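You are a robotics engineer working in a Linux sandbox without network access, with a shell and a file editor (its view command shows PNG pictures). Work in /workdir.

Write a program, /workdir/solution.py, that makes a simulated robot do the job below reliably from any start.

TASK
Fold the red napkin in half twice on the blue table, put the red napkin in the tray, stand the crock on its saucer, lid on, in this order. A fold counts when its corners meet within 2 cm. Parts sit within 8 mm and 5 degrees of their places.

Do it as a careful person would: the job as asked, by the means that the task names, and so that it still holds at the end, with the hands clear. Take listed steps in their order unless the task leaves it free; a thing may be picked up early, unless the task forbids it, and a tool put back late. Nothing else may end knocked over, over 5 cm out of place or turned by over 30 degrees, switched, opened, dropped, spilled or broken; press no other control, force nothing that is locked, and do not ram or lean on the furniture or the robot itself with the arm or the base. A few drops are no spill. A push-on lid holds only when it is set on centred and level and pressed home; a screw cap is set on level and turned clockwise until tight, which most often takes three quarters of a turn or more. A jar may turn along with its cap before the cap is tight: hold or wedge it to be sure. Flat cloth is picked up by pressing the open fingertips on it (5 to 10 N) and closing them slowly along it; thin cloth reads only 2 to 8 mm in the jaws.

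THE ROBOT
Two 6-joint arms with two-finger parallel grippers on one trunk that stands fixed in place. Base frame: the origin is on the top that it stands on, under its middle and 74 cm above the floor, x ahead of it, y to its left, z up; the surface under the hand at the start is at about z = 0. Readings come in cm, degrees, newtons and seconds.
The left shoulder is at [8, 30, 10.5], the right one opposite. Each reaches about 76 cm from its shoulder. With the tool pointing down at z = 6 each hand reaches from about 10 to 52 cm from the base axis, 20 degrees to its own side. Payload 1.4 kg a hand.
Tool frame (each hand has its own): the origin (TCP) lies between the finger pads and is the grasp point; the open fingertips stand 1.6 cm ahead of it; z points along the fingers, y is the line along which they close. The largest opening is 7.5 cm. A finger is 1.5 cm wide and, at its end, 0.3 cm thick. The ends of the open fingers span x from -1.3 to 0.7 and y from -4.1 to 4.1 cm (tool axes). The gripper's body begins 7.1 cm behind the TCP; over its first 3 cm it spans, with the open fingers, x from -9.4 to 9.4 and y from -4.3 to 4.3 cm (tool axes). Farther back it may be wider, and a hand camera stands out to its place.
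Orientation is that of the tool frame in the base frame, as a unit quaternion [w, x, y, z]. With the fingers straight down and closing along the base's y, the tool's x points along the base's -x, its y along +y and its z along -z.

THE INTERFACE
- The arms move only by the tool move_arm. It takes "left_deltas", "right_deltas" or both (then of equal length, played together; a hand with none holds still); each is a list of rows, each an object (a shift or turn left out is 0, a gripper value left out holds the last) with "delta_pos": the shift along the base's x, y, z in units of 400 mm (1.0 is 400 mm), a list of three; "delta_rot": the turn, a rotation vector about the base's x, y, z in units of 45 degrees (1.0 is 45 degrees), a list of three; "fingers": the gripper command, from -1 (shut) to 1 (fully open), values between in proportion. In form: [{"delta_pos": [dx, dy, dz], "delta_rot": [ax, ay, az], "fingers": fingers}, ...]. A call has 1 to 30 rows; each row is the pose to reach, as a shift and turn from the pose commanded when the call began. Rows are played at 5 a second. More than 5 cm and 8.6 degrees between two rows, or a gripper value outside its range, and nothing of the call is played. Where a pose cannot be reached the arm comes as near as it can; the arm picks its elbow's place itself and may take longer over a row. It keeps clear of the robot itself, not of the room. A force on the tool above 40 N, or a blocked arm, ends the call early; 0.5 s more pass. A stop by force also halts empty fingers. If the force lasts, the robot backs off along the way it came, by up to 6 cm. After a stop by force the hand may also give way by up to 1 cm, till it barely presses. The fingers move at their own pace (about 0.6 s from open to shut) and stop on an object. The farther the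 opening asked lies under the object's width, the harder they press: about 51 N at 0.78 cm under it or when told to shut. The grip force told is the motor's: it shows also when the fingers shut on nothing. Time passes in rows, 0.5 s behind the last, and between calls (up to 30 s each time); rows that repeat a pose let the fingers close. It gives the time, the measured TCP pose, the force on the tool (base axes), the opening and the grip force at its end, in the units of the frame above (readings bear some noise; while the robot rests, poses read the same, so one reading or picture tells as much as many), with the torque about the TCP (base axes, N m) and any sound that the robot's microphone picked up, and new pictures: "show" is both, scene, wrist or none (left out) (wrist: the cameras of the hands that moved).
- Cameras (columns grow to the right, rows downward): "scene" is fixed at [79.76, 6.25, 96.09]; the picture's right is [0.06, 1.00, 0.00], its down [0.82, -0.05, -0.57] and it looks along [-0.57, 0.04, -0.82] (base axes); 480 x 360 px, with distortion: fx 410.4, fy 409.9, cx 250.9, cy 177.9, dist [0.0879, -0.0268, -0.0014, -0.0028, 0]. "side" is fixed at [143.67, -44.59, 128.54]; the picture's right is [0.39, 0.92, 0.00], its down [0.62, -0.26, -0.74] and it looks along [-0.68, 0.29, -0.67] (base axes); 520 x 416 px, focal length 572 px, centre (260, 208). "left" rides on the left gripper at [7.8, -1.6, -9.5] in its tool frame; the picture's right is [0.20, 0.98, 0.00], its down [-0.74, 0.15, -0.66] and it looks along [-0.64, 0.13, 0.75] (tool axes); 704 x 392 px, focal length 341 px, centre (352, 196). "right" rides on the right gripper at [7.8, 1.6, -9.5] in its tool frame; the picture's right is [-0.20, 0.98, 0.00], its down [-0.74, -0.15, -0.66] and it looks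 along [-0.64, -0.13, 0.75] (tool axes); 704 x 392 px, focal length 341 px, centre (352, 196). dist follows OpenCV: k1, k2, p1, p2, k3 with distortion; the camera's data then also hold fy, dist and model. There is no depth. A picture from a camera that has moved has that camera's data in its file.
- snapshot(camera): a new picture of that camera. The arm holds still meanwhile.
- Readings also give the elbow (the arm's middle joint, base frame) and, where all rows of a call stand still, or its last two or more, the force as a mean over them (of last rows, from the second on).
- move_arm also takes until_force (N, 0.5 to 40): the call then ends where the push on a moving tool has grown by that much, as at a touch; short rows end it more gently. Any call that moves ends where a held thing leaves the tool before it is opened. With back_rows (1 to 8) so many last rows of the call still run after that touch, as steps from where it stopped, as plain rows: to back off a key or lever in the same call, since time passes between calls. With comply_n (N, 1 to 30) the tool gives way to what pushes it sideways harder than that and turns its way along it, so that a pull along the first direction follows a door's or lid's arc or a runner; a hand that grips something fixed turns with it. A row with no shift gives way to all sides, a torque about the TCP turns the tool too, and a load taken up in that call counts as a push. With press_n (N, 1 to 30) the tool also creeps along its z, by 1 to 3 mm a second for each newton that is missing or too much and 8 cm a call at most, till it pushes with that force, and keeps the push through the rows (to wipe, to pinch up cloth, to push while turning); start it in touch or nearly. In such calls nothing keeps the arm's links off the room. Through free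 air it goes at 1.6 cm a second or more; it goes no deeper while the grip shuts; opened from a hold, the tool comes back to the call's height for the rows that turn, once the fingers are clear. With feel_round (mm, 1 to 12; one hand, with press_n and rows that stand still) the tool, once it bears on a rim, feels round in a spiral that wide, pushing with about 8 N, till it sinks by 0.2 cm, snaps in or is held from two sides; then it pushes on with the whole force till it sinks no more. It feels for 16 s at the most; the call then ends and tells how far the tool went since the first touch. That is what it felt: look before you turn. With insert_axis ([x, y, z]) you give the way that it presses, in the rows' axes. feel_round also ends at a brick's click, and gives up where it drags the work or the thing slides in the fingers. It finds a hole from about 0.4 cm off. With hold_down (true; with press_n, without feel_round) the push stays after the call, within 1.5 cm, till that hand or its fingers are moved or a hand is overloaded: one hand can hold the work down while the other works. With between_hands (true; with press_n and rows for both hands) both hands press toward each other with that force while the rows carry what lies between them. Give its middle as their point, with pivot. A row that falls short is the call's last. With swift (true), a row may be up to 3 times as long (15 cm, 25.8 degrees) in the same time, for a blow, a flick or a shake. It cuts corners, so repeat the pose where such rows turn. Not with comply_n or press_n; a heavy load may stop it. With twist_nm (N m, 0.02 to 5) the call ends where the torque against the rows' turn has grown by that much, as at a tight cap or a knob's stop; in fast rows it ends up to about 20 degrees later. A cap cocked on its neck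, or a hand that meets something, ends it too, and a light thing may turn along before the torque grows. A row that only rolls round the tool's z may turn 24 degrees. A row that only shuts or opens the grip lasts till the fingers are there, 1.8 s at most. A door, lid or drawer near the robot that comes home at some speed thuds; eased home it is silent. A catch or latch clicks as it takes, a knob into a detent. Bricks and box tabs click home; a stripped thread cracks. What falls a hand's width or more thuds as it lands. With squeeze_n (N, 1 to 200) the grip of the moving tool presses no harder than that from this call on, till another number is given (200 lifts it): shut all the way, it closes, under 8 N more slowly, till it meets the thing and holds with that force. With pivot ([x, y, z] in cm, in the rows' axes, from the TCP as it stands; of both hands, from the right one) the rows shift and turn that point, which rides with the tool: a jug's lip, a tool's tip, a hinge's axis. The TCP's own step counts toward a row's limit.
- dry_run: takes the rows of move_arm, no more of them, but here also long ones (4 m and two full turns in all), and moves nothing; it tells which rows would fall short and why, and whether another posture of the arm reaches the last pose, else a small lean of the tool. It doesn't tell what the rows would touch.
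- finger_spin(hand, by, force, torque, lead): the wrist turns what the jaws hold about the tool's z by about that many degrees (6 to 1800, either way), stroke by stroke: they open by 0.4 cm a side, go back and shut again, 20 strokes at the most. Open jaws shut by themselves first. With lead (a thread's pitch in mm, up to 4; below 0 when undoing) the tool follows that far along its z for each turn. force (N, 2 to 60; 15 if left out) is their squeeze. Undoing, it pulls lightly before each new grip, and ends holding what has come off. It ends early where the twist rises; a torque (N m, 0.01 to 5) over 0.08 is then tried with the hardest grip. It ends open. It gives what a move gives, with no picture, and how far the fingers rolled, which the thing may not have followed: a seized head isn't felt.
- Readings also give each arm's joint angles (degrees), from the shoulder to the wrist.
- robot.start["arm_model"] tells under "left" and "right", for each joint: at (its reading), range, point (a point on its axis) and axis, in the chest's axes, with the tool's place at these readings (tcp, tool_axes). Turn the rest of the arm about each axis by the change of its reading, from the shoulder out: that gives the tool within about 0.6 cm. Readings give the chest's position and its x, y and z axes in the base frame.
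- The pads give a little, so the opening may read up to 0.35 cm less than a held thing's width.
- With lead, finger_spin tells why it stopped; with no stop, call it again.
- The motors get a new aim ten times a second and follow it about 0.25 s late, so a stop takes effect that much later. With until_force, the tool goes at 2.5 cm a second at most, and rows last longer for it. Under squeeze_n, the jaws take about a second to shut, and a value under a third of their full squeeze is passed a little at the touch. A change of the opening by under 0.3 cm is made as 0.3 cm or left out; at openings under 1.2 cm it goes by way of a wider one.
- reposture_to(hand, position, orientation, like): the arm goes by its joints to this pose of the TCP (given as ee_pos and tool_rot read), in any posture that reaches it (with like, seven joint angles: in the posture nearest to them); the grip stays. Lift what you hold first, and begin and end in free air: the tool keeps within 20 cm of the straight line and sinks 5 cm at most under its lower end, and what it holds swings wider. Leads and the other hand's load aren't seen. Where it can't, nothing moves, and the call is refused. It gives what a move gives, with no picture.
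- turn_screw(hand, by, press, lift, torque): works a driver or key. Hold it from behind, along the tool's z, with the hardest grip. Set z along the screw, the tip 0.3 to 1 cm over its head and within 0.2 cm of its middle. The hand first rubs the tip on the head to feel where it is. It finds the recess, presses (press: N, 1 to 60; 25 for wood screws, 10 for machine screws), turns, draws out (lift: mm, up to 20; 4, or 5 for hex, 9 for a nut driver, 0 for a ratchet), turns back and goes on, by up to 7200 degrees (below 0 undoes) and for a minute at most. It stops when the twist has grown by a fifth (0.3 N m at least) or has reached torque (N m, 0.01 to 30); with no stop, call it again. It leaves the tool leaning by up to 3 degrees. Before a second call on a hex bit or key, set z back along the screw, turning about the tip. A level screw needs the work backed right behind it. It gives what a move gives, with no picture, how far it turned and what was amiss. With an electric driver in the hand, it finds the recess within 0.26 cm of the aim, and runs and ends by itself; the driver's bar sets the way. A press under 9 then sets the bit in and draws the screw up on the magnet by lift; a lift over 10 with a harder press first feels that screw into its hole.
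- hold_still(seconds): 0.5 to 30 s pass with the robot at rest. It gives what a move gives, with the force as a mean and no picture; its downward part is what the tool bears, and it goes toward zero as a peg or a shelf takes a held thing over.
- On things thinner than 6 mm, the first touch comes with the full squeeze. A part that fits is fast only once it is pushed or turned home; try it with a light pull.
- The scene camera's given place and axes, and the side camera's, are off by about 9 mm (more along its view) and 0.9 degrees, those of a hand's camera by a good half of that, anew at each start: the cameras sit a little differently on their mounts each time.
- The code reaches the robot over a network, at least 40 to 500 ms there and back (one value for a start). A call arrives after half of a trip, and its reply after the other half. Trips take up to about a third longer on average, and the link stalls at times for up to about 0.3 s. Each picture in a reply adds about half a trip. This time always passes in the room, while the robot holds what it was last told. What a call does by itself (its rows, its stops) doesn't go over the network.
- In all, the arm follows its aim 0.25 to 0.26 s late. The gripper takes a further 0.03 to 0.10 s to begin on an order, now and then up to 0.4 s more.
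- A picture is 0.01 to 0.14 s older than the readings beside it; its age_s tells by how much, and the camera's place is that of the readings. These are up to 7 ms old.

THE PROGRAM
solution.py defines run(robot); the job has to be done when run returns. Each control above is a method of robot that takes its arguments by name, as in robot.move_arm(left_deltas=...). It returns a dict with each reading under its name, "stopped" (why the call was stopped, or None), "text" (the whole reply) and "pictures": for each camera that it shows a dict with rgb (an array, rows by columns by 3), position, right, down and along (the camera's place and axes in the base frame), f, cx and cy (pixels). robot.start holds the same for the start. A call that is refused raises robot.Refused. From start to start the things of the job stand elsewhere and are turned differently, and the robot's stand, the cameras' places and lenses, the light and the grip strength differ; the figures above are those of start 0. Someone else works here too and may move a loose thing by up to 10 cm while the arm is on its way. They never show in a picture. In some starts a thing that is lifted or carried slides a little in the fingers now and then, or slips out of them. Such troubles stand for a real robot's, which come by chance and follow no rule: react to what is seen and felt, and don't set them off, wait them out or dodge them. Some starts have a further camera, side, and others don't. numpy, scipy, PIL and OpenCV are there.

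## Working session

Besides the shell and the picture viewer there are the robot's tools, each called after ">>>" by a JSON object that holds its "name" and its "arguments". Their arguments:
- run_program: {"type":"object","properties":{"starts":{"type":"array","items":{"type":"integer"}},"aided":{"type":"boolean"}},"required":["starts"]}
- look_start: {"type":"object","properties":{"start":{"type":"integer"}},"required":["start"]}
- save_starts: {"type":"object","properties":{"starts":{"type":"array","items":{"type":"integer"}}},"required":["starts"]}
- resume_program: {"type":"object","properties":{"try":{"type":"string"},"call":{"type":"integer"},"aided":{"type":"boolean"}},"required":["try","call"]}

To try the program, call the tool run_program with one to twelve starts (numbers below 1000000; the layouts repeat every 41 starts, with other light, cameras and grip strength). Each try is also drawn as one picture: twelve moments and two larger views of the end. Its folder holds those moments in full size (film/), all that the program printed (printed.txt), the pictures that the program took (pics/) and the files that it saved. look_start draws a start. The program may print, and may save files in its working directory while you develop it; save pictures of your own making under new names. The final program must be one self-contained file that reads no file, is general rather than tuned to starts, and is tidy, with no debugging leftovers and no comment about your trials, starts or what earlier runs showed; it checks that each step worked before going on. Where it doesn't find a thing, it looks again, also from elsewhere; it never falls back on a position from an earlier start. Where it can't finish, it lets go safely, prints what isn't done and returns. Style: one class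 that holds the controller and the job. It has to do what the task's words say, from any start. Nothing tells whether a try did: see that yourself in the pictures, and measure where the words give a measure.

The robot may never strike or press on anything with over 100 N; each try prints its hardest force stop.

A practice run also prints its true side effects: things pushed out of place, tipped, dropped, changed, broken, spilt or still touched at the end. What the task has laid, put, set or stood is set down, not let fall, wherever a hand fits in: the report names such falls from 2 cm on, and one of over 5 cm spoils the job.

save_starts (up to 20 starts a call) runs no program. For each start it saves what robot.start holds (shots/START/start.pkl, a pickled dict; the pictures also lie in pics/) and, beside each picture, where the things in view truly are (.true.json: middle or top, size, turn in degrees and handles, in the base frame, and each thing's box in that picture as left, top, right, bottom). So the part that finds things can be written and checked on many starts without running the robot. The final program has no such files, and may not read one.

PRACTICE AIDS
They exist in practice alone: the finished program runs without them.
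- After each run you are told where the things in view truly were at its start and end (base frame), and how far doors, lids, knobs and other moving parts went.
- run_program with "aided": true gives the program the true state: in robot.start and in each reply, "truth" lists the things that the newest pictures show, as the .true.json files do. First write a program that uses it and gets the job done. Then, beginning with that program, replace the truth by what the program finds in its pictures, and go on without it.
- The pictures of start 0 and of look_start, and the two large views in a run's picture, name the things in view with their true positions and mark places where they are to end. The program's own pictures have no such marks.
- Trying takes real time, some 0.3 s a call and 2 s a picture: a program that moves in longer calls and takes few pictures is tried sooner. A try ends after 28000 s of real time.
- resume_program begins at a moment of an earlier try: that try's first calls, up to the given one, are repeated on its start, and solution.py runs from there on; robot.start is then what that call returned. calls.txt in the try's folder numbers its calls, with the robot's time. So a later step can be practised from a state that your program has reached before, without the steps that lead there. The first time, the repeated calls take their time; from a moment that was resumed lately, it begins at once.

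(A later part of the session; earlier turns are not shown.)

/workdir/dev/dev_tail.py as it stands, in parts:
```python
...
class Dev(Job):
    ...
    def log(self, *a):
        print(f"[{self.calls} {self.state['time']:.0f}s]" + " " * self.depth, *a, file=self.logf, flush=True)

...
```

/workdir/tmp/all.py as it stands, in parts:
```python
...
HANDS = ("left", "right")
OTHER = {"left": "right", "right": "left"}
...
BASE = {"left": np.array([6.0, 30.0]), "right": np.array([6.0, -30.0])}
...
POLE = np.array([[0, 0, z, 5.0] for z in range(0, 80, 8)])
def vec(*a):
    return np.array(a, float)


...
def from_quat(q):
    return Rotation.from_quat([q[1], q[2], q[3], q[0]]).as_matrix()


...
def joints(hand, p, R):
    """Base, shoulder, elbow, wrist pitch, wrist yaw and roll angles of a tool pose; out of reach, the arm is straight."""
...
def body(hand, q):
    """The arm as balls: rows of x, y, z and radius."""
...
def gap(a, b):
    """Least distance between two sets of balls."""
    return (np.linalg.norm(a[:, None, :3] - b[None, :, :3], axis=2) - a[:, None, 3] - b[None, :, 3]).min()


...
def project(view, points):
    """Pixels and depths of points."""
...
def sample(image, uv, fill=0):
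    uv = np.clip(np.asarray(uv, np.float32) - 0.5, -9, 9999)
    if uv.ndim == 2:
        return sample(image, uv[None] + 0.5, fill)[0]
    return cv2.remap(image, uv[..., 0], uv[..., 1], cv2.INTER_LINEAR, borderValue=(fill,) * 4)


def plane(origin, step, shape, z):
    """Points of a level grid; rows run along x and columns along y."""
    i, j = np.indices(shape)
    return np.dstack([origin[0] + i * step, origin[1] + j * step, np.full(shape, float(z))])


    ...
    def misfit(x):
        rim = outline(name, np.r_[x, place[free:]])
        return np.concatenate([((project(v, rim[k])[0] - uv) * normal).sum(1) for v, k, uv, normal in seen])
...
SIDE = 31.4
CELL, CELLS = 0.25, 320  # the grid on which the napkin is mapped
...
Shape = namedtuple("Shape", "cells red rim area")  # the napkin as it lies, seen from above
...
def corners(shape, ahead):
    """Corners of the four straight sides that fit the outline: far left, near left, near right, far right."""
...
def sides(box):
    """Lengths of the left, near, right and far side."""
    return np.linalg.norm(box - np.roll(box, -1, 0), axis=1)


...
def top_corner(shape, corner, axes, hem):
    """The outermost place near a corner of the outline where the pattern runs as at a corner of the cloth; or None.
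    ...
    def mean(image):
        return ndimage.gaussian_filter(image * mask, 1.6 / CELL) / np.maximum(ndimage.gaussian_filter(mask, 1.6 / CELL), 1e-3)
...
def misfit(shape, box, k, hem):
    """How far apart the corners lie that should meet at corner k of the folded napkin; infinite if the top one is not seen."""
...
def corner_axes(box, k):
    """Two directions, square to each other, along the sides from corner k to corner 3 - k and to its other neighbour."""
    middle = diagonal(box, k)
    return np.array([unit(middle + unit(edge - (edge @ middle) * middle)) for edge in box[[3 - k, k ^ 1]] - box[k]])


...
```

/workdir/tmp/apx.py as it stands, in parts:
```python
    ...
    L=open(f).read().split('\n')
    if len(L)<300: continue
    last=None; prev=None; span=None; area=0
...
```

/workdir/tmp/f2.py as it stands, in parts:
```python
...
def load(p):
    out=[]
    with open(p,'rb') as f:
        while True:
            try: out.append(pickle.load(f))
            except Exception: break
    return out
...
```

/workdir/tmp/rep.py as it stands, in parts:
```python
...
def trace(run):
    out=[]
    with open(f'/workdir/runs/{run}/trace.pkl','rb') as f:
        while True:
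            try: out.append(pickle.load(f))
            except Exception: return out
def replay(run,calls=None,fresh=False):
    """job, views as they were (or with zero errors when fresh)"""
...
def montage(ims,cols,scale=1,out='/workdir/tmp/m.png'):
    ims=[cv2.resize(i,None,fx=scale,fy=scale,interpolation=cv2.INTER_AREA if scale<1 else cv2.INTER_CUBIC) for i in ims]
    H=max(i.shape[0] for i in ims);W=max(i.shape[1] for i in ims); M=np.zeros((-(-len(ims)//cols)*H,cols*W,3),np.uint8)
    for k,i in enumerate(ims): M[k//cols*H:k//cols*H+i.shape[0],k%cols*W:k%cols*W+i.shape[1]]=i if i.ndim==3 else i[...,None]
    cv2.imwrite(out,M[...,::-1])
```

```bash
cd /workdir; wc -l runs/061_start1918/log.txt; sed -i 's/len(L)<300/len(L)<30/' tmp/apx.py;  python3 tmp/apx.py | tail -110 | paste - - | cut -c1-150
```

```text
228 runs/061_start1918/log.txt
83	061 1905 prev 43 op 4 w 0.12 d 0.4 15.5 span 30 A 664 
060 1871 prev 36 op 4 w 0.13 d 0.8 25.3 span 29 A 793 	060 1868 prev 38 op 4 w 0.14 d 0.4 26.5 span 29 A 805 
061 1878 prev 39 op 4 w 0.14 d 0.1 23.2 span 29 A 708 	060 1846 prev 40 op 4 w 0.15 d 0.9 17.6 span 31 A 705 
060 1852 prev 40 op 4 w 0.15 d 1.1 23.4 span 30 A 804 	060 1855 prev 38 op 4 w 0.15 d 0.4 23.9 span 27 A 840 
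061 1887 prev 41 op 4 w 0.15 d 0.4 22.9 span 30 A 781 	061 1903 prev 41 op 4 w 0.15 d 0.7 1.6 span 28 A 351 BOTH
061 1903 prev 38 op 4 w 0.15 d 1.7 25.1 span 29 A 684 	061 1903 prev 34 op 4 w 0.15 d 8.7 10.6 span 27 A 511 
061 1903 prev 42 op 4 w 0.15 d 1.7 23.3 span 27 A 646 	061 1905 prev 41 op 4 w 0.15 d 1.8 23.4 span 33 A 644 
060 1851 prev 40 op 4 w 0.16 d 1.6 24.7 span 26 A 843 	060 1882 prev 39 op 4 w 0.16 d 0.5 20.5 span 27 A 660 
061 1915 prev 39 op 4 w 0.16 d 0.1 25.2 span 27 A 770 	061 1918 prev 40 op 4 w 0.16 d 0.5 2.0 span 23 A 288 BOTH
061 1918 prev 40 op 4 w 0.16 d 0.9 1.6 span 26 A 314 BOTH	061 1918 prev 37 op 4 w 0.16 d 2.9 20.0 span 26 A 655 
061 1918 prev 42 op 4 w 0.16 d 3.0 19.7 span 29 A 772 	061 1893 prev 39 op 4 w 0.17 d 0.9 23.0 span 27 A 713 
061 1906 prev 35 op 4 w 0.17 d 3.0 22.0 span 23 A 748 	061 1906 prev 39 op 4 w 0.17 d 1.4 22.7 span 29 A 787 
061 1912 prev 35 op 4 w 0.17 d 0.3 6.7 span 26 A 321 BOTH	061 1912 prev 36 op 4 w 0.17 d 1.8 19.6 span 26 A 572 
061 1912 prev 40 op 4 w 0.17 d 1.2 3.0 span 26 A 332 BOTH	060 1861 prev 41 op 4 w 0.18 d 1.0 20.7 span 31 A 529 
060 1861 prev 41 op 4 w 0.18 d 1.4 20.1 span 28 A 702 	061 1892 prev 40 op 4 w 0.18 d 1.0 20.4 span 28 A 642 
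061 1898 prev 40 op 4 w 0.18 d 0.2 18.0 span 30 A 469 	061 1898 prev 38 op 4 w 0.18 d 2.6 11.9 span 24 A 367 
061 1898 prev 39 op 4 w 0.18 d 0.9 21.2 span 27 A 776 	061 1904 prev 36 op 4 w 0.18 d 1.4 23.5 span 30 A 658 
061 1905 prev 37 op 4 w 0.18 d 1.0 11.8 span 30 A 567 	060 1862 prev 40 op 4 w 0.19 d 1.1 24.1 span 30 A 752 
061 1892 prev 38 op 4 w 0.20 d 0.2 1.8 span 29 A 288 BOTH	061 1892 prev 41 op 4 w 0.20 d 0.6 15.5 span 28 A 361 
061 1898 prev 37 op 4 w 0.20 d 2.3 18.1 span 26 A 654 	061 1898 prev 35 op 4 w 0.20 d 2.0 21.3 span 25 A 652 
061 1904 prev 35 op 4 w 0.20 d 2.2 18.6 span 29 A 508 	061 1904 prev 39 op 4 w 0.20 d 2.2 19.5 span 22 A 688 
061 1912 prev 40 op 4 w 0.20 d 1.5 20.3 span 27 A 478 	061 1912 prev 42 op 4 w 0.20 d 0.6 21.1 span 27 A 669 
061 1892 prev 39 op 6 w 0.21 d 0.6 18.8 span 29 A 700 	061 1905 prev 39 op 4 w 0.21 d 6.0 7.8 span 26 A 338 BOTH
061 1878 prev 39 op 4 w 0.22 d 0.1 21.8 span 26 A 579 	061 1912 prev 39 op 5 w 0.23 d 1.9 15.9 span 28 A 732 
061 1918 prev 37 op 4 w 0.23 d 1.2 18.7 span 24 A 489 	060 1861 prev 40 op 4 w 0.83 d 4.6 13.3 span 29 A 258 
```

```bash
cd /workdir; cat tmp/sh.py; grep -h "P tray\|P  misfit\|> to_tray\|< to_tray\|P quartered mapped" runs/061_start1906/log.txt runs/061_start1878/log.txt runs/061_start1915/log.txt runs/061_start1912/log.txt | grep -B2 -A6 "> to_tray" | cut -c1-170 | sed 's/  */ /g'
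```

```text
# sh.py COLS PX RUN:a-b ... : maps in the course of a run (x up, y left), true corners and pinches
exec(open('/workdir/tmp/rep.py').read())
import re
cols,px=int(sys.argv[1]),int(sys.argv[2]); ims=[]
for a in sys.argv[3:]:
    run,rng=a.split(':'); run=glob.glob(f'/workdir/runs/{run[:3]}_start{run[4:]}')[0].split('/')[-1]; lo,hi=map(int,rng.split('-'))
    L=open(f'/workdir/runs/{run}/log.txt').read().split('\n'); when={}; pin=[]
    for l in L:
        m=re.match(r'\[(\d+) (\d+)s\]',l)
        if m: when[int(m[1])]=int(m[2])
        m=re.match(r'\[(\d+) (\d+)s\] *pinch (\w)\w* \[(.*?), (.*?)\]',l)
        if m: pin.append((int(m[1]),m[3],vec(float(m[4]),float(m[5]))))
    T=trace(run); S=[t for t in T if t[0]=='shape']; Z=[t for t in T if t[0]=='zone'][0][2]; pl=[t for t in T if t[0]=='view'][-1][6]
    for n,t in enumerate(S):
        if not lo<=when.get(t[1],0)<=hi: continue
        sh=Shape(*t[2]); span=56; c=Z['middle'][:2]; N=int(span/CELL); im=np.full((N,N,3),(40,70,120),np.uint8)
        xy=c+span/2-np.indices((N,N)).transpose(1,2,0)*CELL
        im[ndimage.map_coordinates(Z['inside'],np.moveaxis((xy-MAP_ORIGIN)/MAP_STEP,-1,0),order=1,mode='nearest')<0]=(20,20,20)
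        for k in STUFF: im[distance_to(k,pl[k],xy)<0]=(130,130,100)
        ij=np.round((c+span/2-sh.cells)/CELL+.01).astype(int); ok=((ij>=0)&(ij<N)).all(1); l_,h_=np.percentile(sh.red,[3,97]); g=np.clip((h_-sh.red[ok])/(h_-l_),0,1)*150+60
        im[tuple(ij[ok].T)]=np.c_[np.full(len(g),240),g,g]
        im=cv2.resize(im,(px,px),interpolation=cv2.INTER_AREA if px<N else cv2.INTER_LINEAR); P=lambda p:tuple(int(x) for x in ((c+span/2-np.array(p[:2]))/span*px)[::-1])
        for i,cc in enumerate(t[3]['own_corners'] if t[3] else []): cv2.circle(im,P(cc),3,(0,255,0) if cc[2]<0.25 else (255,255,0),-1); cv2.putText(im,str(i),tuple(np.add(P(cc),(3,-3)).tolist()),0,.45,(0,255,255),1)
        nxt=S[n+1][1] if n+1<len(S) else 1e9
        for call,h,p in pin:
            if t[1]<call<=nxt: cv2.circle(im,P(p),7,(255,255,255),1)
        cv2.putText(im,f"{run[9:]}:{when.get(t[1])}",(2,12),0,.42,(255,255,255),1); ims.append(im)
montage(ims,cols)
[339 597s] P quartered mapped 2.5 [-0.8 1. 0.1] [0.1 0.2 0.1] [-0.3 2.4 0.7] A z 0.1 top 2.9
[339 597s] P misfit 0 2.73 top [0.91 2.5 ] sides [15.7 15.9 15.9 16.5] ragged 0.5
[339 597s] > to_tray [[47.4, 3.2], [31.8, 2.4], [30.3, 18.2], [46.1, 19.7]] [-0.3, -0.3]
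[350 621s] P tray pinched 2.2 [-1. 1. 0.1] [ 0.4 -0. 0. ] [-0.1 2. 0.6] A z 0.1 top 5.1
[362 646s] P tray mapped 2.2 [-1.1 0.6 0.2] [ 0.7 -0.6 0. ] [0.1 1.1 0.6] A z 0.7 top 4.5
[362 646s] P misfit 0 2.65 top [2.06 2.09] sides [16.2 13.8 13.7 17.3] ragged 1.1
[362 646s] < to_tray [[67.4, 30.2], [57.4, 42.9], [67.5, 52.3], [78.2, 43.7]]
[265 374s] P misfit 0 0.27 top [0.32 0.02] sides [16. 31.8 15.9 31.4] ragged 0.4
[265 374s] P misfit 3 0.44 top [-0.06 0.55] sides [16. 31.8 15.9 31.4] ragged 0.4
--
[542 768s] P quartered mapped 2.5 [0.1 0.3 0.1] [ 1.2 -1. 0.3] [ 1.7 -0.2 1.8] A z 0.1 top 2.0
[542 768s] P misfit 0 1.14 top [1.3 0.15] sides [16.3 15.9 16.8 15.8] ragged 0.7
[542 768s] > to_tray [[38.0, -9.2], [21.7, -9.7], [20.2, 6.1], [37.0, 6.6]] [-0.3, 0.9]
[552 787s] P tray pinched 2.7 [0.2 0.4 0.1] [ 1.4 -0.8 0.7] [2. 0.1 1.8] A z 0.1 top 3.3
[561 803s] P tray mapped 2.7 [0.3 0.5 0.1] [ 1.5 -0.1 0.4] [2.1 0.5 1.6] A z 0.7 top 3.9
[561 803s] P misfit 0 1.63 top [1.79 0.56] sides [15.7 14.7 14.2 16.4] ragged 0.4
[561 803s] < to_tray [[30.2, 28.6], [22.3, 42.2], [34.7, 49.9], [43.2, 38.6]]
[216 322s] P misfit 0 0.71 top [0.54 0.1 ] sides [16.2 31.9 15.9 31. ] ragged 1.8
[216 322s] P misfit 3 0.27 top [ 0.17 -0.07] sides [16.2 31.9 15.9 31. ] ragged 1.8
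--
[267 388s] P quartered mapped 1.2 [-0.7 0.3 0. ] [-0.9 -0.3 0.6] [-0.6 -0.4 0.9] A z 0.1 top 2.1
[267 388s] P misfit 0 0.76 top [0.31 0.23] sides [16.3 15.7 16.3 15.8] ragged 0.3
[267 388s] > to_tray [[38.3, -26.6], [22.0, -27.8], [20.5, -12.2], [36.8, -10.9]] [-0.3, -0.3]
[280 406s] P tray mapped 1.2 [-0.7 0.2 0. ] [-0.8 -0.3 0.6] [-0.5 -0.5 0.9] A z 0.1 top 1.5
[290 424s] P tray pinched 1.1 [-0.7 0.2 0. ] [-0.6 -0.4 0.6] [-0.2 -0.5 0.8] A z 0.1 top 4.5
[298 439s] P tray mapped 1.5 [-0.4 0.3 0. ] [ 0.1 -0.1 0.7] [ 0.7 -0.4 0.9] A z 0.7 top 3.5
[298 439s] P misfit 0 1.78 top [1.96 0.33] sides [16.3 13.9 14. 16.6] ragged 0.6
[298 439s] < to_tray [[42.9, 65.2], [26.6, 64.5], [25.4, 78.3], [39.0, 81.4]]
[529 757s] P misfit 0 1.49 top [ 1.22 -0.89] sides [15.9 31.9 15.5 31.4] ragged 0.9
--
[581 818s] P quartered mapped 15.2 [-0.3 1. 1. ] [ 0.9 -1.1 0. ] [11.1 10.3 0.4] A z 0.1 top 2.1
[581 818s] P misfit 0 1.32 top [1.33 0.88] sides [16.1 15.8 15.9 15.7] ragged 0.5
[581 818s] > to_tray [[40.0, -23.9], [23.9, -24.7], [23.1, -8.9], [39.0, -8.2]] [0.9, -0.3]
[592 836s] P tray pinched 14.6 [-0.4 1. 1. ] [ 1.2 -0.9 0. ] [10.6 9.2 4. ] A z 0.1 top 4.5
[600 850s] P tray mapped 16.1 [-0.9 2.2 1. ] [0.9 1. 0.2] [11. 11.4 2.6] A z 0.7 top 3.6
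[600 850s] P misfit 0 3.18 top [2.42 2.47] sides [16.5 12.8 14. 17.4] ragged 0.9
[609 862s] P tray mapped 16.1 [-0.8 2.3 1. ] [0.9 0.9 0.1] [11.4 11.2 2.1] A z 0.7 top 3.3
[609 862s] P misfit 0 3.07 top [2.46 2.28] sides [16.4 13.4 14.5 17.1] ragged 0.9
[618 872s] P tray mapped 16.0 [-0.7 2.3 1. ] [0.9 0.8 0.3] [11.4 11.1 1.9] A z 0.7 top 3.1
```

```bash
cd /workdir; cat > tmp/tr1.py <<'E'
exec(open('/workdir/tmp/rep.py').read())
ims=[]
for run,call in (('061_start1906',362),('061_start1878',561),('061_start1915',298),('061_start1912',600)):
    T=trace(run); t=[t for t in T if t[0]=='shape' and t[1]==call][0]; sh=Shape(*t[2])
    prev=max(x[1] for x in T if x[0]=='shape' and x[1]<call)
    j,V=replay(run,calls=range(call-4,call+1)); v=[v for v in V if v['name'] in HANDS][-1]
    c=sh.cells.mean(0); pts=plane(c-13,0.08,(325,325),1.6); im=sample(v['rgb'],project(v,pts)[0]).copy()
    P=lambda p:tuple(int(x) for x in ((np.array(p[:2])-c+13)/0.08)[::-1])
    for p in sh.rim[::2]: cv2.circle(im,P(p),0,(0,255,0),-1)
    box=corners(sh,vec(1,0,0))
    for p in box: cv2.circle(im,P(p),3,(0,0,255),1)
    for p in t[3]['own_corners']: cv2.circle(im,P(p),2,(255,255,0),-1)
    cv2.putText(im,str(np.round(v['at']-vec(*c,0)).astype(int)),(2,12),0,.42,(255,255,255),1)
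    ims.append(im)
montage(ims,4)
E
rm -f tmp/m.png; timeout 100 python3 tmp/tr1.py
```

```text
(no output)
```

View /workdir/tmp/m.png

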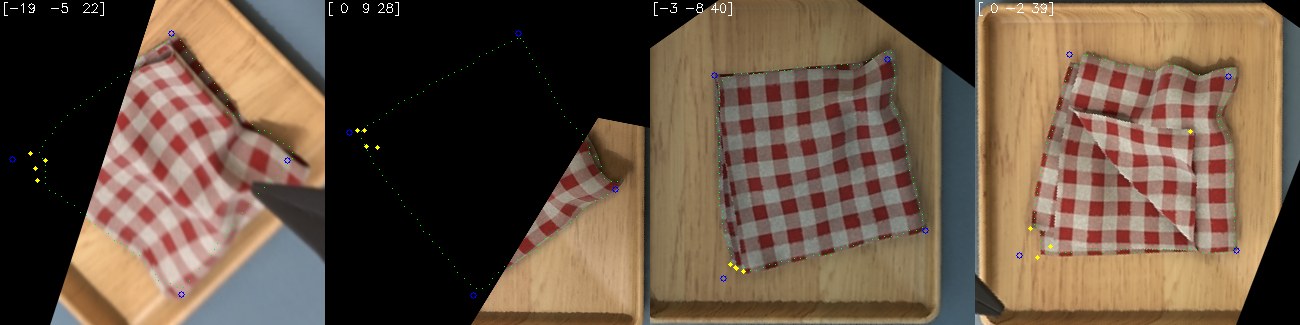

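```bash
cd /workdir; cat tmp/mf.py; ls -d runs/0[5-6]* | sed 's/.*\/\(...\).*/\1/' | uniq -c | tr '\n' ' '
```

```text
exec(open('/workdir/tmp/rep.py').read())
np.set_printoptions(precision=1)
for d in sorted(glob.glob('runs/'+sys.argv[1])):
    T=trace(d[5:]); shape=None; out=[]
    for t in T:
        if t[0]=='shape': shape=Shape(*t[2])
        if t[0]=='ev' and t[2]=='misfit':
            m=t[3]; C=m['C'][m['ids']]; box=m['box']; k=m['k']
            if m['stage']=='doubled': true=np.linalg.norm((C[k]-C[k^1])[:2])
            else: true=np.linalg.norm(C[:,None,:2]-C[None,:,:2],axis=2).max()
            out.append(f"{m['stage'][0]}{k} {misfit(shape,box,k,m['hem']):.1f}/{true:.1f}")
    print(d[-4:],' '.join(out))
      1 050       1 051       1 052       1 053       1 054       1 055       1 056       1 057       1 058       1 059      12 060      12 061       1 062       1 063       1 064       1 065       1 066       1 067       1 068 
```

```bash
cd /workdir; cat > tmp/mf2.py <<'E'
exec(open('/workdir/tmp/rep.py').read())
np.set_printoptions(precision=1)
def local(shape,box,k,reach=4.5):
    axes=corner_axes(box,k); uv=(shape.rim-box[k])@axes.T
    near=uv[(uv<reach).all(1)]
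    if not len(near): return np.zeros(2)
    return near.min(0)-CELL/2
for d in sorted(glob.glob('runs/06[01]*')+glob.glob('runs/05[4-9]*')):
    T=trace(d[5:]); shape=None; out=[]
    for t in T:
        if t[0]=='shape': shape=Shape(*t[2])
        if t[0]=='ev' and t[2]=='misfit':
            m=t[3]; C=m['C'][m['ids']]; box=m['box']; k=m['k']
            if m['stage']=='doubled': true=np.linalg.norm((C[k]-C[k^1])[:2])
            else: true=np.linalg.norm(C[:,None,:2]-C[None,:,:2],axis=2).max()
            top=top_corner(shape,box[k],corner_axes(box,k),m['hem'])
            if top is None or m['stage']=='doubled' : continue
            out.append(f"{m['stage'][0]} {misfit(shape,box,k,m['hem']):.1f} {np.linalg.norm(top-local(shape,box,k,3)):.1f} {np.linalg.norm(top-local(shape,box,k,4.5)):.1f} /{true:.1f} |")
    if out: print(d[5:8],d[-4:],' '.join(out))
E
timeout 200 python3 tmp/mf2.py
```

```text
060 1846 q 1.6 1.0 1.0 /1.7 | q 3.9 4.1 4.1 /1.4 |
060 1849 q 3.2 0.8 0.8 /3.7 | q 4.0 0.8 0.8 /3.7 | q 3.8 1.4 1.4 /3.5 | q 3.3 1.4 1.4 /5.8 |
060 1868 q 2.3 1.7 1.7 /2.8 | q 1.3 1.2 1.2 /2.3 | q 1.4 1.3 1.3 /2.3 | q 1.2 1.1 1.1 /3.3 | q 1.1 1.5 1.5 /4.1 | q 1.7 1.8 1.8 /5.0 |
060 1871 q 1.2 0.8 0.8 /1.4 | t 0.3 0.5 0.5 /1.3 |
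060 1874 q 1.2 1.3 1.4 /1.7 | q 0.8 0.8 0.9 /3.3 | t 1.1 1.0 1.0 /3.3 |
061 1878 q 3.4 1.0 0.8 /4.4 | q 3.9 1.5 3.0 /4.4 | q 1.1 1.3 1.3 /1.7 | t 1.6 1.6 1.7 /2.1 |
061 1906 q 2.7 2.7 2.8 /2.5 | t 2.7 1.9 2.4 /2.2 |
061 1912 q 1.3 1.8 2.1 /15.2 | t 3.2 2.7 2.8 /15.8 | t 3.1 2.7 3.0 /16.0 | t 2.8 2.7 2.8 /15.9 |
061 1915 q 0.8 0.4 0.5 /1.0 | t 1.8 1.4 1.6 /1.2 |
061 1918 q 1.1 1.7 1.8 /23.0 |
```

```bash
cd /workdir; for r in 060_start1874 060_start1868 060_start1871 060_start1846 061_start1918; do echo $r; grep -h "P doubled mapped\|P quartered\|P tray\|> fold_again" runs/$r/log.txt | tail -9 | cut -c1-140 | sed 's/  */ /g; s/\[[0-9]* \([0-9]*\)s\] P/\1/'; done
```

```text
060_start1874
481 doubled mapped 0.5 [-0.2 0.4 0.1 0.1] [ 0.4 -0.3 0.1 0.1]
[248 481s] > fold_again [[45.9, 0.4], [30.5, 4.4], [23.2, -26.9], [38.7, -29.4]] [-0.3, 0.9, 0.9, -0.3]
511 quartered unstroked 2.3 [ 0.3 -0.3 0.1] [-1. 0.8 1.6] [0.6 0.7 1.8] A z 0.1 top 2.3
522 quartered unstroked 2.2 [ 0.4 -0.3 0. ] [-1. 0.7 1.4] [0.3 0.5 1.5] A z 0.1 top 2.0
541 quartered mapped 2.2 [ 0.4 -0.3 0. ] [-1. 0.7 1.4] [0.2 0.4 1.5] A z 0.1 top 2.0
570 quartered mapped 3.4 [ 0.3 -0.2 0. ] [-2.1 2.1 1. ] [-1.2 0.7 1.5] A z 0.1 top 2.1
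598 tray pinched 3.3 [ 0.3 -0.2 0. ] [-2.2 1.7 0.9] [-1.4 0.4 1.2] A z 0.1 top 3.9
620 tray mapped 3.3 [0.3 0.1 0.1] [-2.2 2.2 0.8] [-1.3 0.7 1.1] A z 0.7 top 3.3
630 tray mapped 3.3 [0.3 0.1 0.1] [-2.2 2.2 0.8] [-1.3 0.7 1.1] A z 0.7 top 3.3
060_start1868
[176 307s] > fold_again [[42.3, 22.7], [27.1, 24.0], [24.9, -7.9], [40.9, -8.5]] [-0.3, 0.9, 0.9, -0.3]
338 quartered unstroked 3.5 [ 0. -0.3 0.1] [-2.9 1.3 1.3] [-0.5 2.3 0.2] A z 0.1 top 3.7
350 quartered unstroked 3.0 [ 0. -0.2 0. ] [-2.7 0.1 1.3] [-0.4 1.2 0.2] A z 0.1 top 3.2
364 quartered mapped 3.1 [ 0.1 -0.3 0. ] [-2.7 -0.1 1.2] [-0.7 0.8 0.3] A z 0.1 top 3.3
386 quartered mapped 2.6 [ 0.2 -0.4 0.1] [-2.1 -0.4 1.4] [-0.1 0.2 0.4] A z 0.1 top 3.4
406 quartered mapped 2.6 [ 0.3 -0.6 0. ] [-2. -1.1 1.1] [-0.2 -0.6 0.4] A z 0.1 top 3.3
427 quartered mapped 3.3 [ 0.2 -0.6 0. ] [-2.2 -1.2 1.1] [ 1.1 -1. 1.2] A z 0.1 top 3.2
446 quartered mapped 4.3 [ 0.4 -0.4 0.2] [-0. -1.4 1.5] [ 3.8 -1.7 1.3] A z 0.1 top 3.2
468 quartered mapped 5.3 [ 0. -0.6 0.3] [ 1.4 -2.6 1.3] [ 4.7 -1.7 1.6] A z 0.1 top 3.2
060_start1871
314 doubled mapped 1.3 [0.1 0.2 0.2 0.1] [-0.1 0.6 1.2 0.1]
337 doubled mapped 0.8 [0.1 0.2 0.2 0.1] [-0.7 0.2 0.3 0.1]
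[204 337s] > fold_again [[40.0, 5.4], [23.9, 6.3], [24.3, -25.8], [40.0, -25.8]] [-0.3, 0.9, 0.9, -0.3]
362 quartered unstroked 1.7 [-0.7 0.2 0. ] [-1.3 0.2 1.1] [-0.5 -0.3 0.8] A z 0.1 top 1.8
371 quartered unstroked 1.7 [-0.6 0.2 0. ] [-1.2 0.2 1.2] [-0.5 -0.4 0.9] A z 0.1 top 1.7
382 quartered mapped 1.7 [-0.7 0.3 0. ] [-1.4 0.2 0.9] [-0.7 -0.4 0.8] A z 0.1 top 1.7
401 tray pinched 1.7 [-0.6 0.3 0. ] [-1.3 0.3 1. ] [-0.7 -0.4 0.8] A z 0.1 top 4.2
425 tray mapped 1.7 [-0.5 0.3 0. ] [-1.2 0.4 1.1] [-0.7 -0. 1. ] A z 0.7 top 3.4
430 tray mapped 1.7 [-0.5 0.3 0. ] [-1.2 0.4 1.1] [-0.7 -0. 1. ] A z 0.7 top 3.4
060_start1846
419 doubled mapped 0.7 [-0.3 0.3 0.7 0.1] [-0.3 0.1 0.1 0.1]
454 doubled mapped 0.6 [-0.2 0.2 0.6 0.1] [-0.4 0.1 0.1 0.1]
490 doubled mapped 0.6 [-0.3 0.2 0.6 0.1] [-0.4 0.1 0.1 0.1]
528 doubled mapped 0.9 [-0.4 0.4 0.8 0.1] [-0.3 0.2 0.1 0.1]
[251 528s] > fold_again [[49.1, -13.4], [33.6, -13.4], [35.2, -45.1], [51.0, -43.8]] [-0.3, -0.3, 0.9, 0.9]
560 quartered unstroked 1.8 [-0.1 0.1 0. ] [-1.6 -0.7 0.4] [-0.6 -0.5 1.3] A z 0.1 top 2.4
572 quartered unstroked 1.8 [-0.1 0.2 0. ] [-1.6 -0.7 0.2] [-0.4 -1. 0.7] A z 0.1 top 2.1
588 quartered mapped 1.8 [-0.1 0.1 0. ] [-1.6 -0.7 0.2] [-0.5 -1.1 0.7] A z 0.1 top 2.1
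619 quartered mapped 1.5 [-0.2 0.2 0. ] [-1.3 -0.3 0.2] [-0. -0.4 1. ] A z 0.1 top 2.1
061_start1918
792 doubled mapped 2.3 [-0.5 0.1 0.8 0.1] [ 1.7 -0.4 1.5 0.1]
823 doubled mapped 1.2 [-0.6 0.4 0.4 0.1] [ 1.1 -0.4 0.4 0.1]
843 doubled mapped 1.0 [-0.5 0.4 0.5 0.1] [1. 0.1 0.3 0.1]
[551 843s] > fold_again [[40.4, -5.1], [24.9, -4.1], [24.9, -36.2], [40.4, -34.9]] [0.9, 0.9, -0.3, -0.3]
865 quartered unstroked 23.3 [ 1.1 -0.4 0.2] [ 0.8 -0.3 1.3] [23. 3.3 0.5] A z 0.1 top 3.1
873 quartered unstroked 23.1 [ 1. -0.1 0.2] [ 0.8 -0. 1.4] [22.8 3.3 1. ] A z 0.1 top 3.1
887 quartered mapped 23.0 [ 0.6 -0.7 0.3] [ 0.6 -0.5 1.6] [22.7 3.4 0.7] A z 0.1 top 3.0
```

```bash
cd /workdir; cat > tmp/mf2.py <<'E'
exec(open('/workdir/tmp/rep.py').read())
np.set_printoptions(precision=1)
def new(shape,box,k,top,w):
    uv=(shape.rim-box[k])@corner_axes(box,k).T; uv=uv[(uv<5).all(1)]; lengths=sides(box)
    if not len(uv): return 9
    found=np.vstack([top,uv[(uv@[[1,w],[w,1]]).argmin(0)]])
    if lengths[1] > 0.75 * SIDE: hidden = 0, 1.6 * (lengths[min(k, 2)] - 15.8)
    else: hidden = 1.6 * (lengths[[1, 3]].mean() - 15.3), lengths[0] - 16
    return max(spatial.distance.pdist(found).max(), np.linalg.norm(np.maximum(hidden,0))), found
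D=[]
for d in sorted(glob.glob('runs/06[01]*')+glob.glob('runs/05[4-9]*')+glob.glob('runs/06[2-8]*')):
    T=trace(d[5:]); shape=None; out=[]
    for t in T:
        if t[0]=='shape': shape=Shape(*t[2])
        if t[0]=='ev' and t[2]=='misfit':
            m=t[3]; C=m['C'][m['ids']]; box=m['box']; k=m['k']
            if m['stage']=='doubled': true=np.linalg.norm((C[k]-C[k^1])[:2])
            else: true=np.linalg.norm(C[:,None,:2]-C[None,:,:2],axis=2).max()
            top=top_corner(shape,box[k],corner_axes(box,k),m['hem'])
            if top is None: continue
            D.append((m['stage'],shape,box,k,top,true,misfit(shape,box,k,m['hem']),d[-4:]))
            if m['stage']!='doubled': out.append(f"{m['stage'][0]} {D[-1][6]:.1f} {new(shape,box,k,top,.3)[0]:.1f} {new(shape,box,k,top,.18)[0]:.1f} /{true:.1f} |")
    if out: print(d[5:8],d[-4:],' '.join(out))
print(' '.join(f"{o:.1f},{new(s,b,k,top,.3)[0]:.1f}/{t:.1f}" for st,s,b,k,top,t,o,_ in sorted(D,key=lambda x:x[5]) if st=='doubled'))
pickle.dump([(a,tuple(b),*c) for a,b,*c in D],open('tmp/mfD.pkl','wb'))
E
timeout 200 python3 tmp/mf2.py
```

```text
060 1846 q 1.6 1.6 1.6 /1.7 | q 3.9 3.5 4.1 /1.4 |
060 1849 q 3.2 3.2 3.2 /3.7 | q 4.0 4.0 4.0 /3.7 | q 3.8 3.7 3.7 /3.5 | q 3.3 3.2 3.2 /5.8 |
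060 1868 q 2.3 1.8 1.8 /2.8 | q 1.3 1.0 1.0 /2.3 | q 1.4 1.3 1.3 /2.3 | q 1.2 1.0 1.0 /3.3 | q 1.1 1.3 1.3 /4.1 | q 1.7 2.9 2.9 /5.0 |
060 1871 q 1.2 1.2 1.2 /1.4 | t 0.3 2.5 2.5 /1.3 |
060 1874 q 1.2 2.1 3.4 /1.7 | q 0.8 2.6 4.4 /3.3 | t 1.1 3.0 3.0 /3.3 |
061 1878 q 3.4 5.0 5.0 /4.4 | q 3.9 4.6 4.6 /4.4 | q 1.1 1.8 1.8 /1.7 | t 1.6 1.3 2.2 /2.1 |
061 1906 q 2.7 2.4 2.4 /2.5 | t 2.7 3.3 4.8 /2.2 |
061 1912 q 1.3 2.5 2.5 /15.2 | t 3.2 2.2 2.2 /15.8 | t 3.1 2.6 4.0 /16.0 | t 2.8 2.5 2.5 /15.9 |
061 1915 q 0.8 0.8 0.8 /1.0 | t 1.8 1.7 2.3 /1.2 |
061 1918 q 1.1 1.7 1.7 /23.0 |
0.3,0.4/0.2 0.5,0.8/0.2 0.2,0.2/0.2 0.6,0.8/0.3 0.4,0.6/0.3 0.0,0.5/0.3 0.6,0.5/0.4 0.6,0.5/0.4 0.5,0.9/0.4 0.4,0.4/0.4 0.6,0.3/0.4 0.3,0.6/0.4 0.4,0.6/0.4 0.4,0.6/0.4 0.3,0.4/0.4 0.7,0.6/0.4 0.5,0.4/0.4 0.3,1.1/0.4 0.2,0.7/0.4 2.7,2.7/0.5 0.4,1.8/0.5 0.7,0.7/0.5 0.2,0.4/0.6 0.9,1.8/0.6 0.4,1.1/0.6 0.5,2.3/0.6 0.1,1.5/0.6 0.7,1.2/0.6 0.3,0.9/0.7 0.3,1.3/0.7 0.4,2.4/0.7 0.2,0.8/0.7 0.3,1.0/0.7 0.2,0.4/0.7 0.6,0.7/0.9 1.5,1.3/0.9 0.6,1.5/0.9 2.3,4.0/0.9 3.7,3.3/0.9 0.9,1.3/1.0 0.4,1.8/1.0 1.8,1.8/1.0 0.5,1.7/1.1 0.9,0.9/1.1 0.7,0.7/1.1 1.6,1.6/1.1 0.2,2.0/1.2 1.1,2.0/1.2 0.4,1.5/1.3 0.5,1.5/1.3 0.4,3.6/1.3 0.3,1.5/1.3 4.0,4.0/1.3 1.8,1.8/1.4 1.8,1.8/1.4 0.7,1.0/1.4 1.2,2.5/1.4 1.4,2.5/1.4 2.7,2.9/1.6 1.6,1.7/1.7 1.4,1.2/1.8 4.9,4.6/1.9 0.6,1.5/2.1 1.3,3.1/2.8 2.5,2.3/2.8 6.1,6.8/3.0 4.1,3.8/3.1 2.5,2.8/3.3 1.9,4.7/3.5 3.0,3.3/3.5 4.6,4.2/3.5 3.8,4.2/3.8 2.4,3.5/3.9
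```

```bash
cd /workdir; cat > tmp/mf3.py <<'E'
exec(open('/workdir/tmp/rep.py').read())
D=pickle.load(open('tmp/mfD.pkl','rb'))
def new(shape,box,k,top,w,disc):
    uv=(shape.rim-box[k])@corner_axes(box,k).T; uv=uv[(uv<5).all(1)]; lengths=sides(box)
    if not len(uv): return 9
    jut=uv[(uv@[[1,w],[w,1]]).argmin(0)]
    if lengths[1] > 0.75 * SIDE: hidden = 0, 1.6 * (lengths[min(k, 2)] - 15.8)
    else: hidden = 1.6 * (lengths[[1, 3]].mean() - 15.3), lengths[0] - 16
    outer=jut.min(0).clip(-0.3,1)
    return max(np.linalg.norm(np.maximum(np.abs(top-outer-0.1),hidden)), np.linalg.norm(jut[0]-jut[1])-disc)
for st in ('q','d'):
  S=[x for x in D if (x[0][0]=='d')==(st=='d')]; S.sort(key=lambda x:x[5])
  if st=='d': S=[x for x in S if x[5]>0.55][::1]
  print('true',' '.join(f"{min(x[5],9):.1f}" for x in S)); print('old ',' '.join(f"{x[6]:.1f}" for x in S))
  for w,disc in ((0.3,0.7),(0.45,0.4),(0.6,0.2)):
    print(f'{w:.2f}',' '.join(f"{new(Shape(*x[1]),x[2],x[3],x[4],w,disc):.1f}" for x in S))
E
timeout 200 python3 tmp/mf3.py
```

```text
true 1.0 1.2 1.3 1.4 1.4 1.7 1.7 1.7 2.1 2.2 2.3 2.3 2.5 2.8 3.3 3.3 3.3 3.5 3.7 3.7 4.1 4.4 4.4 5.0 5.8 9.0 9.0 9.0 9.0 9.0
old  0.8 1.8 0.3 3.9 1.2 1.1 1.2 1.6 1.6 2.7 1.3 1.4 2.7 2.3 1.1 0.8 1.2 3.8 3.2 4.0 1.1 3.4 3.9 1.7 3.3 1.3 3.2 2.8 3.1 1.1
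0.30 0.8 1.1 1.8 3.6 1.2 1.1 1.4 1.6 1.2 2.6 1.0 1.3 2.6 2.3 2.3 1.5 1.1 3.7 3.2 4.0 1.3 4.3 3.9 2.2 3.2 1.8 2.4 2.4 2.4 1.4
0.45 0.8 1.1 0.5 3.6 1.2 1.4 1.7 1.8 1.2 2.4 1.0 1.3 2.6 2.3 2.6 0.7 1.1 3.7 3.2 4.0 1.3 4.6 3.9 1.7 3.2 1.2 2.4 2.4 2.2 1.2
0.60 0.8 1.1 0.5 3.6 1.2 1.6 1.3 1.8 1.2 2.6 1.0 1.3 2.6 2.3 0.5 0.7 1.1 3.7 3.2 4.0 1.3 2.7 3.9 1.7 3.2 1.2 2.3 2.1 2.2 1.2
true 0.6 0.6 0.6 0.6 0.6 0.6 0.7 0.7 0.7 0.7 0.7 0.7 0.9 0.9 0.9 0.9 0.9 1.0 1.0 1.0 1.1 1.1 1.1 1.1 1.2 1.2 1.3 1.3 1.3 1.3 1.3 1.4 1.4 1.4 1.4 1.4 1.6 1.7 1.8 1.9 2.1 2.8 2.8 3.0 3.1 3.3 3.5 3.5 3.5 3.8 3.9
old  0.2 0.9 0.4 0.5 0.1 0.7 0.3 0.3 0.4 0.2 0.3 0.2 0.6 1.5 0.6 2.3 3.7 0.9 0.4 1.8 0.5 0.9 0.7 1.6 0.2 1.1 0.4 0.5 0.4 0.3 4.0 1.8 1.8 0.7 1.2 1.4 2.7 1.6 1.4 4.9 0.6 1.3 2.5 6.1 4.1 2.5 1.9 3.0 4.6 3.8 2.4
0.30 0.2 1.1 0.4 1.6 0.8 0.4 0.4 0.5 1.7 0.2 0.5 0.1 0.5 1.1 0.8 3.3 3.9 1.0 1.1 1.9 1.0 0.6 0.7 1.6 1.3 1.3 0.8 0.9 2.9 0.8 3.9 1.7 1.8 0.9 1.8 1.6 2.9 1.5 1.2 4.5 0.8 2.4 2.1 6.5 3.9 2.7 2.3 3.0 4.2 4.2 2.8
0.45 0.2 0.4 0.7 1.0 0.6 0.5 0.4 0.7 0.4 0.1 0.5 0.1 0.5 1.1 0.6 3.6 3.9 1.0 1.4 1.9 1.3 0.6 0.7 1.6 1.6 1.6 1.1 0.9 1.4 1.1 3.7 1.7 1.8 0.9 1.7 1.9 2.7 1.5 1.2 4.5 0.7 2.7 1.9 6.5 3.9 2.7 2.4 3.0 4.2 4.2 2.4
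0.60 0.2 0.4 0.4 1.0 0.6 0.5 0.5 0.7 0.5 0.1 0.7 0.2 0.5 1.1 0.8 3.8 3.9 1.1 1.6 1.9 0.4 0.5 0.7 1.6 1.8 1.8 0.6 1.1 1.6 1.3 3.7 1.7 1.8 0.9 1.1 0.9 2.5 1.5 1.2 4.5 0.7 2.9 1.9 6.5 3.6 2.7 2.4 3.0 4.2 4.0 2.4
```

```bash
cd /workdir; grep -A16 "> stack" runs/061_start1906/log.txt | cut -c1-330 | head -20; grep -h "would meet" runs/06[01]*/log.txt | sed 's/.*\(would meet [a-z ]*.[a-z ]*\).*/\1/' | sort | uniq -c; grep -c "would meet" runs/06[01]*/log.txt | grep -v ":0" | tr '\n' ' '; awk -F'[][ s]' '$3>=165 && $3<=262' runs/061_start1878/log.txt | cut -c1-260 | grep -v "nap " | head -24
```

```text
[362 646s] > stack crock saucer 0.50
[364 650s]  locate saucer right [14.95 -6.18  0.  ] err [0.05 0.22] foot [0.0, 1.6] tilt 0
[366 654s]  locate crock left [ 5.88 13.67  0.  ] err [0.08 0.27] foot [0.0, 6.5] tilt 0
[366 654s]  > move crock [14.9, -6.2, 0.5] saucer
[376 665s]      ! move_arm ["left hand out of reach, approached as far as the arm can: row 4 (row 4: the arm would meet the robot's body; short by 0.9 cm and 0.0 degrees)"]
[379 671s]  < move False
[381 672s]  locate crock left [ 6.02 13.51  0.  ] err [0.22 0.11] foot [0.0, 6.5] tilt 0
[383 676s]  locate saucer right [14.92 -6.16  0.  ] err [0.02 0.24] foot [0.0, 1.6] tilt 0
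[385 679s]  locate crock left [ 6.03 13.65  0.  ] err [0.23 0.25] foot [0.0, 6.5] tilt 0
[385 679s]  > move crock [14.9, -6.2, 0.5] saucer
[392 687s]      ! move_arm ["left hand out of reach, approached as far as the arm can: row 3 (row 3: the arm would meet the robot's body; short by 0.4 cm and 0.0 degrees)"]
[395 692s]  < move False
[397 694s]  locate crock left [ 6.02 13.5   0.  ] err [0.22 0.1 ] foot [0.0, 6.5] tilt 0
[399 697s]  locate saucer right [14.93 -6.2   0.  ] err [0.03 0.2 ] foot [0.0, 1.6] tilt 0
[401 700s]  locate crock left [ 5.99 13.66  0.  ] err [0.19 0.26] foot [0.0, 6.5] tilt 0
[401 700s]  > move crock [14.9, -6.2, 0.5] saucer
[410 710s]      ! move_arm ["left hand out of reach, approached as far as the arm can: row 4 (row 4: the arm would meet the robot's body; short by 1.1 cm and 0.0 degrees)"]
     20 would meet the other arm; short by 
     13 would meet the robot's body
runs/060_start1855/log.txt:1 runs/061_start1878/log.txt:20 runs/061_start1893/log.txt:1 runs/061_start1898/log.txt:1 runs/061_start1905/log.txt:3 runs/061_start1906/log.txt:7 [109 165s]  < lay_out 30.69
[109 165s]  let_go {'left': '[21.2, 24.6, 1.6]', 'right': '[21.2, -4.3, 2.0]'}
[116 170s]     ! move_arm ['right hand out of reach, approached as far as the arm can: row 1 (row 1: the arm would meet the other arm; short by 4.3 cm and 13.0 degrees)']
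[119 176s]  map area 994 box [[50.6, 24.9], [18.8, 24.9], [19.2, -6.3], [50.6, -6.9]] sides [31.78 31.18 31.43 31.8 ] blunt [0.53 1.21 0.86 0.92] ragged 0.56
[119 176s]  > smooth ()
[119 176s]  > smooth (([18.8, 24.9] [0.7, -0.7]))
[136 199s]  map area 982 box [[44.5, 28.7], [12.8, 24.6], [17.0, -5.8], [48.4, -2.5]] sides [32.   30.75 31.61 31.44] blunt [1.08 1.17 0.79 1.2 ] ragged 0.76
[136 199s] < spread (shape982 [[44.5, 28.7], [12.8, 24.6], [17.0, -5.8], [48.4, -2.5]] {r:([18.0, -4.4] [0.6, 0.8]) l:([14.6, 23.5] [0.8, -0.6])})
[136 199s] > fold_once [[44.5, 28.7], [12.8, 24.6], [17.0, -5.8], [48.4, -2.5]] {r:([18.0, -4.4] [0.6, 0.8]) l:([14.6, 23.5] [0.8, -0.6])}
[139 204s]  > take_side {r:([18.0, -4.4] [0.6, 0.8]) l:([14.6, 23.5] [0.8, -0.6])}
[140 204s]      ! move_arm ['right hand out of reach, approached as far as the arm can: row 13 (row 13: the arm would meet the other arm; short by 1.4 cm and 4.0 degrees)']
[141 207s]      ! move_arm ['right hand out of reach, approached as far as the arm can: row 2 (row 2: the arm would meet the other arm; short by 2.7 cm and 2.0 degrees)']
[142 208s]      ! move_arm ['right hand out of reach, approached as far as the arm can: row 1 (row 1: the arm would meet the other arm; short by 1.8 cm and 4.0 degrees)']
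[143 209s]      ! move_arm ['right hand out of reach, approached as far as the arm can: row 2 (row 2: the arm would meet the other arm; short by 0.6 cm and 0.0 degrees)']
[146 213s]   pinch right [18.0, -4.4] at [20.03 -2.99  5.63] op 4.0 y [-0.6, -0.8, -0.0] z [0.0, 0.0, -1.0] w 0.0 corner 2 at 8.0
[146 213s]   pinch left [14.6, 23.5] at [16.16 22.75  2.83] op 4.0 y [0.9, -0.5, 0.0] z [0.1, 0.1, -1.0] w 0.0 corner 1 at 4.9
[146 213s]   let_go {'left': '[14.1, 24.2, 5.9]'}
[148 214s]      ! move_arm ['left hand out of reach, approached as far as the arm can: row 1 (row 1: the arm would meet the other arm; short by 1.5 cm and 0.0 degrees)']
[150 216s]      ! move_arm ['left hand out of reach, approached as far as the arm can: row 1 (row 1: the arm would meet the other arm; short by 2.9 cm and 14.0 degrees)']
[153 217s]      ! move_arm ['left hand out of reach, approached as far as the arm can: row 1 (row 1: the arm would meet the other arm; short by 5.5 cm and 11.0 degrees)']
[155 219s]      ! move_arm ['left hand out of reach, approached as far as the arm can: row 1 (row 1: the arm would meet the other arm; short by 3.5 cm and 13.0 degrees)']
[157 220s]      ! move_arm ['left hand out of reach, approached as far as the arm can: row 1 (row 1: the arm would meet the other arm; short by 1.2 cm and 13.0 degrees)']
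[158 221s]   map area 1000 box [[44.7, 28.3], [12.6, 25.2], [16.7, -5.9], [48.7, -2.5]] sides [32.21 31.38 32.12 31.14] blunt [0.6  1.62 0.43 1.13] ragged 0.63
[159 221s]      ! move_arm ['left hand out of reach, approached as far as the arm can: row 1 (row 1: the arm would meet the other arm; short by 0.9 cm and 12.0 degrees)']
```

```bash
cd /workdir; cat > tmp/gp.py <<'E'
exec(open('/workdir/tmp/rep.py').read())
import re
for run in ('060_start1855','061_start1878','061_start1893','061_start1898','061_start1905','061_start1906'):
    M={t[1]:t for t in trace(run) if t[0]=='move'}; n=0
    for l in open(f'runs/{run}/log.txt'):
        m=re.match(r'\[(\d+) (\d+)s\].*?(left|right) hand out.*would meet the (\w+).*short by (\S+)',l)
        if not m: continue
        n+=1
        if n>5 and n%4: continue
        st=M[int(m[1])][3]; q={h:joints(h,vec(*st[h+'_ee_pos']),from_quat(st[h+'_tool_rot'])) for h in HANDS}; h=m[3]
        a=body(h,q[h]); b=body(OTHER[h],q[OTHER[h]]) if m[4]=='other' else POLE
        D=np.linalg.norm(a[:,None,:3]-b[None,:,:3],axis=2)-a[:,None,3]-b[None,:,3]; i,k=np.unravel_index(D.argmin(),D.shape)
        print(run[-4:],m[1],h[0],m[4],'short',m[5],f'gap {D.min():.1f}',i,k,a[i,:3].round(),b[k,:3].round(),'q',q[h].round(),q[OTHER[h]].round() if m[4]=='other' else f"own {gap(a[7:],np.vstack([a[:2],[*BASE[h],4,5]])):.1f}")
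E
timeout 100 python3 tmp/gp.py | sed 's/\. / /g; s/\.\]/]/g; s/  */ /g'
```

```text
1855 93 l other short 2.7 gap 5.7 6 2 [19 -6 26] [ 25 -21 29] q [-70 20 90 53 0 -10] [24 47 54 71 47 65]
1878 116 r other short 4.3 gap 7.3 6 6 [18 -2 29] [16 16 32] q [ 67 5 100 70 0 -73] [-55 -27 119 67 38 105]
1878 140 r other short 1.4 gap 8.2 5 5 [15 -3 36] [12 16 33] q [ 72 4 102 70 -0 -68] [-68 -28 132 82 10 52]
1878 141 r other short 2.7 gap 7.2 6 5 [15 -2 26] [12 16 29] q [ 72 5 107 65 -1 -69] [-68 -26 141 73 10 53]
1878 142 r other short 1.8 gap 6.9 6 5 [15 -2 26] [12 16 28] q [ 72 5 107 65 -0 -70] [-69 -25 143 71 10 53]
1878 143 r other short 0.6 gap 5.5 6 5 [15 -2 25] [13 15 27] q [ 73 5 109 62 -1 -70] [-67 -20 143 71 9 56]
1878 153 l other short 5.5 gap 3.9 5 6 [15 13 30] [15 -2 27] q [-64 -16 133 82 6 59] [ 73 4 105 67 -1 -70]
1878 160 l robot short 0.2 gap 16.5 4 4 [16 22 32] [ 0 0 32] q [-40 -12 132 75 2 15] own -1.2
1878 172 l other short 0.9 gap 6.6 7 7 [16 16 20] [15 -1 21] q [-54 -20 127 77 0 23] [ 73 4 104 67 -1 -70]
1878 452 l robot short 0.3 gap 17.2 5 3 [17 22 26] [ 0 0 24] q [-37 -29 151 58 1 100] own 0.2
1893 342 l robot short 0.5 gap 14.9 9 2 [12 19 14] [ 0 0 16] q [ -1 -26 148 57 -0 -52] own 1.7
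1898 531 r other short 2.6 gap 2.1 6 4 [22 2 32] [29 10 39] q [64 13 84 61 -3 10] [-40 27 58 83 -3 43]
1905 140 l other short 2.1 gap 5.4 6 7 [15 21 29] [16 5 25] q [-45 -34 128 82 19 22] [ 73 13 85 68 11 -63]
1905 264 l robot short 1.0 gap 16.2 2 4 [-2 26 35] [ 0 0 32] q [ 23 -24 135 65 -8 26] own 0.6
1905 325 l robot short 1.7 gap 17.2 2 4 [-1 28 35] [ 0 0 32] q [ 18 -22 134 66 -8 20] own 0.2
1906 16 l other short 1.6 gap 7.6 6 7 [12 7 29] [ 12 -11 26] q [-75 -8 112 74 46 74] [ 77 -22 115 75 -18 -81]
1906 376 l robot short 0.9 gap 9.3 7 2 [11 16 18] [ 0 0 16] q [-68 -28 136 70 -2 -38] own 1.6
1906 392 l robot short 0.4 gap 9.6 7 2 [11 16 18] [ 0 0 16] q [-67 -29 137 71 -2 -37] own 1.1
1906 410 l robot short 1.1 gap 9.4 7 2 [12 16 18] [ 0 0 16] q [-67 -28 136 71 -3 -37] own 1.5
1906 425 l robot short 0.4 gap 9.8 7 2 [11 17 18] [ 0 0 16] q [-67 -29 137 71 -2 -37] own 0.9
```

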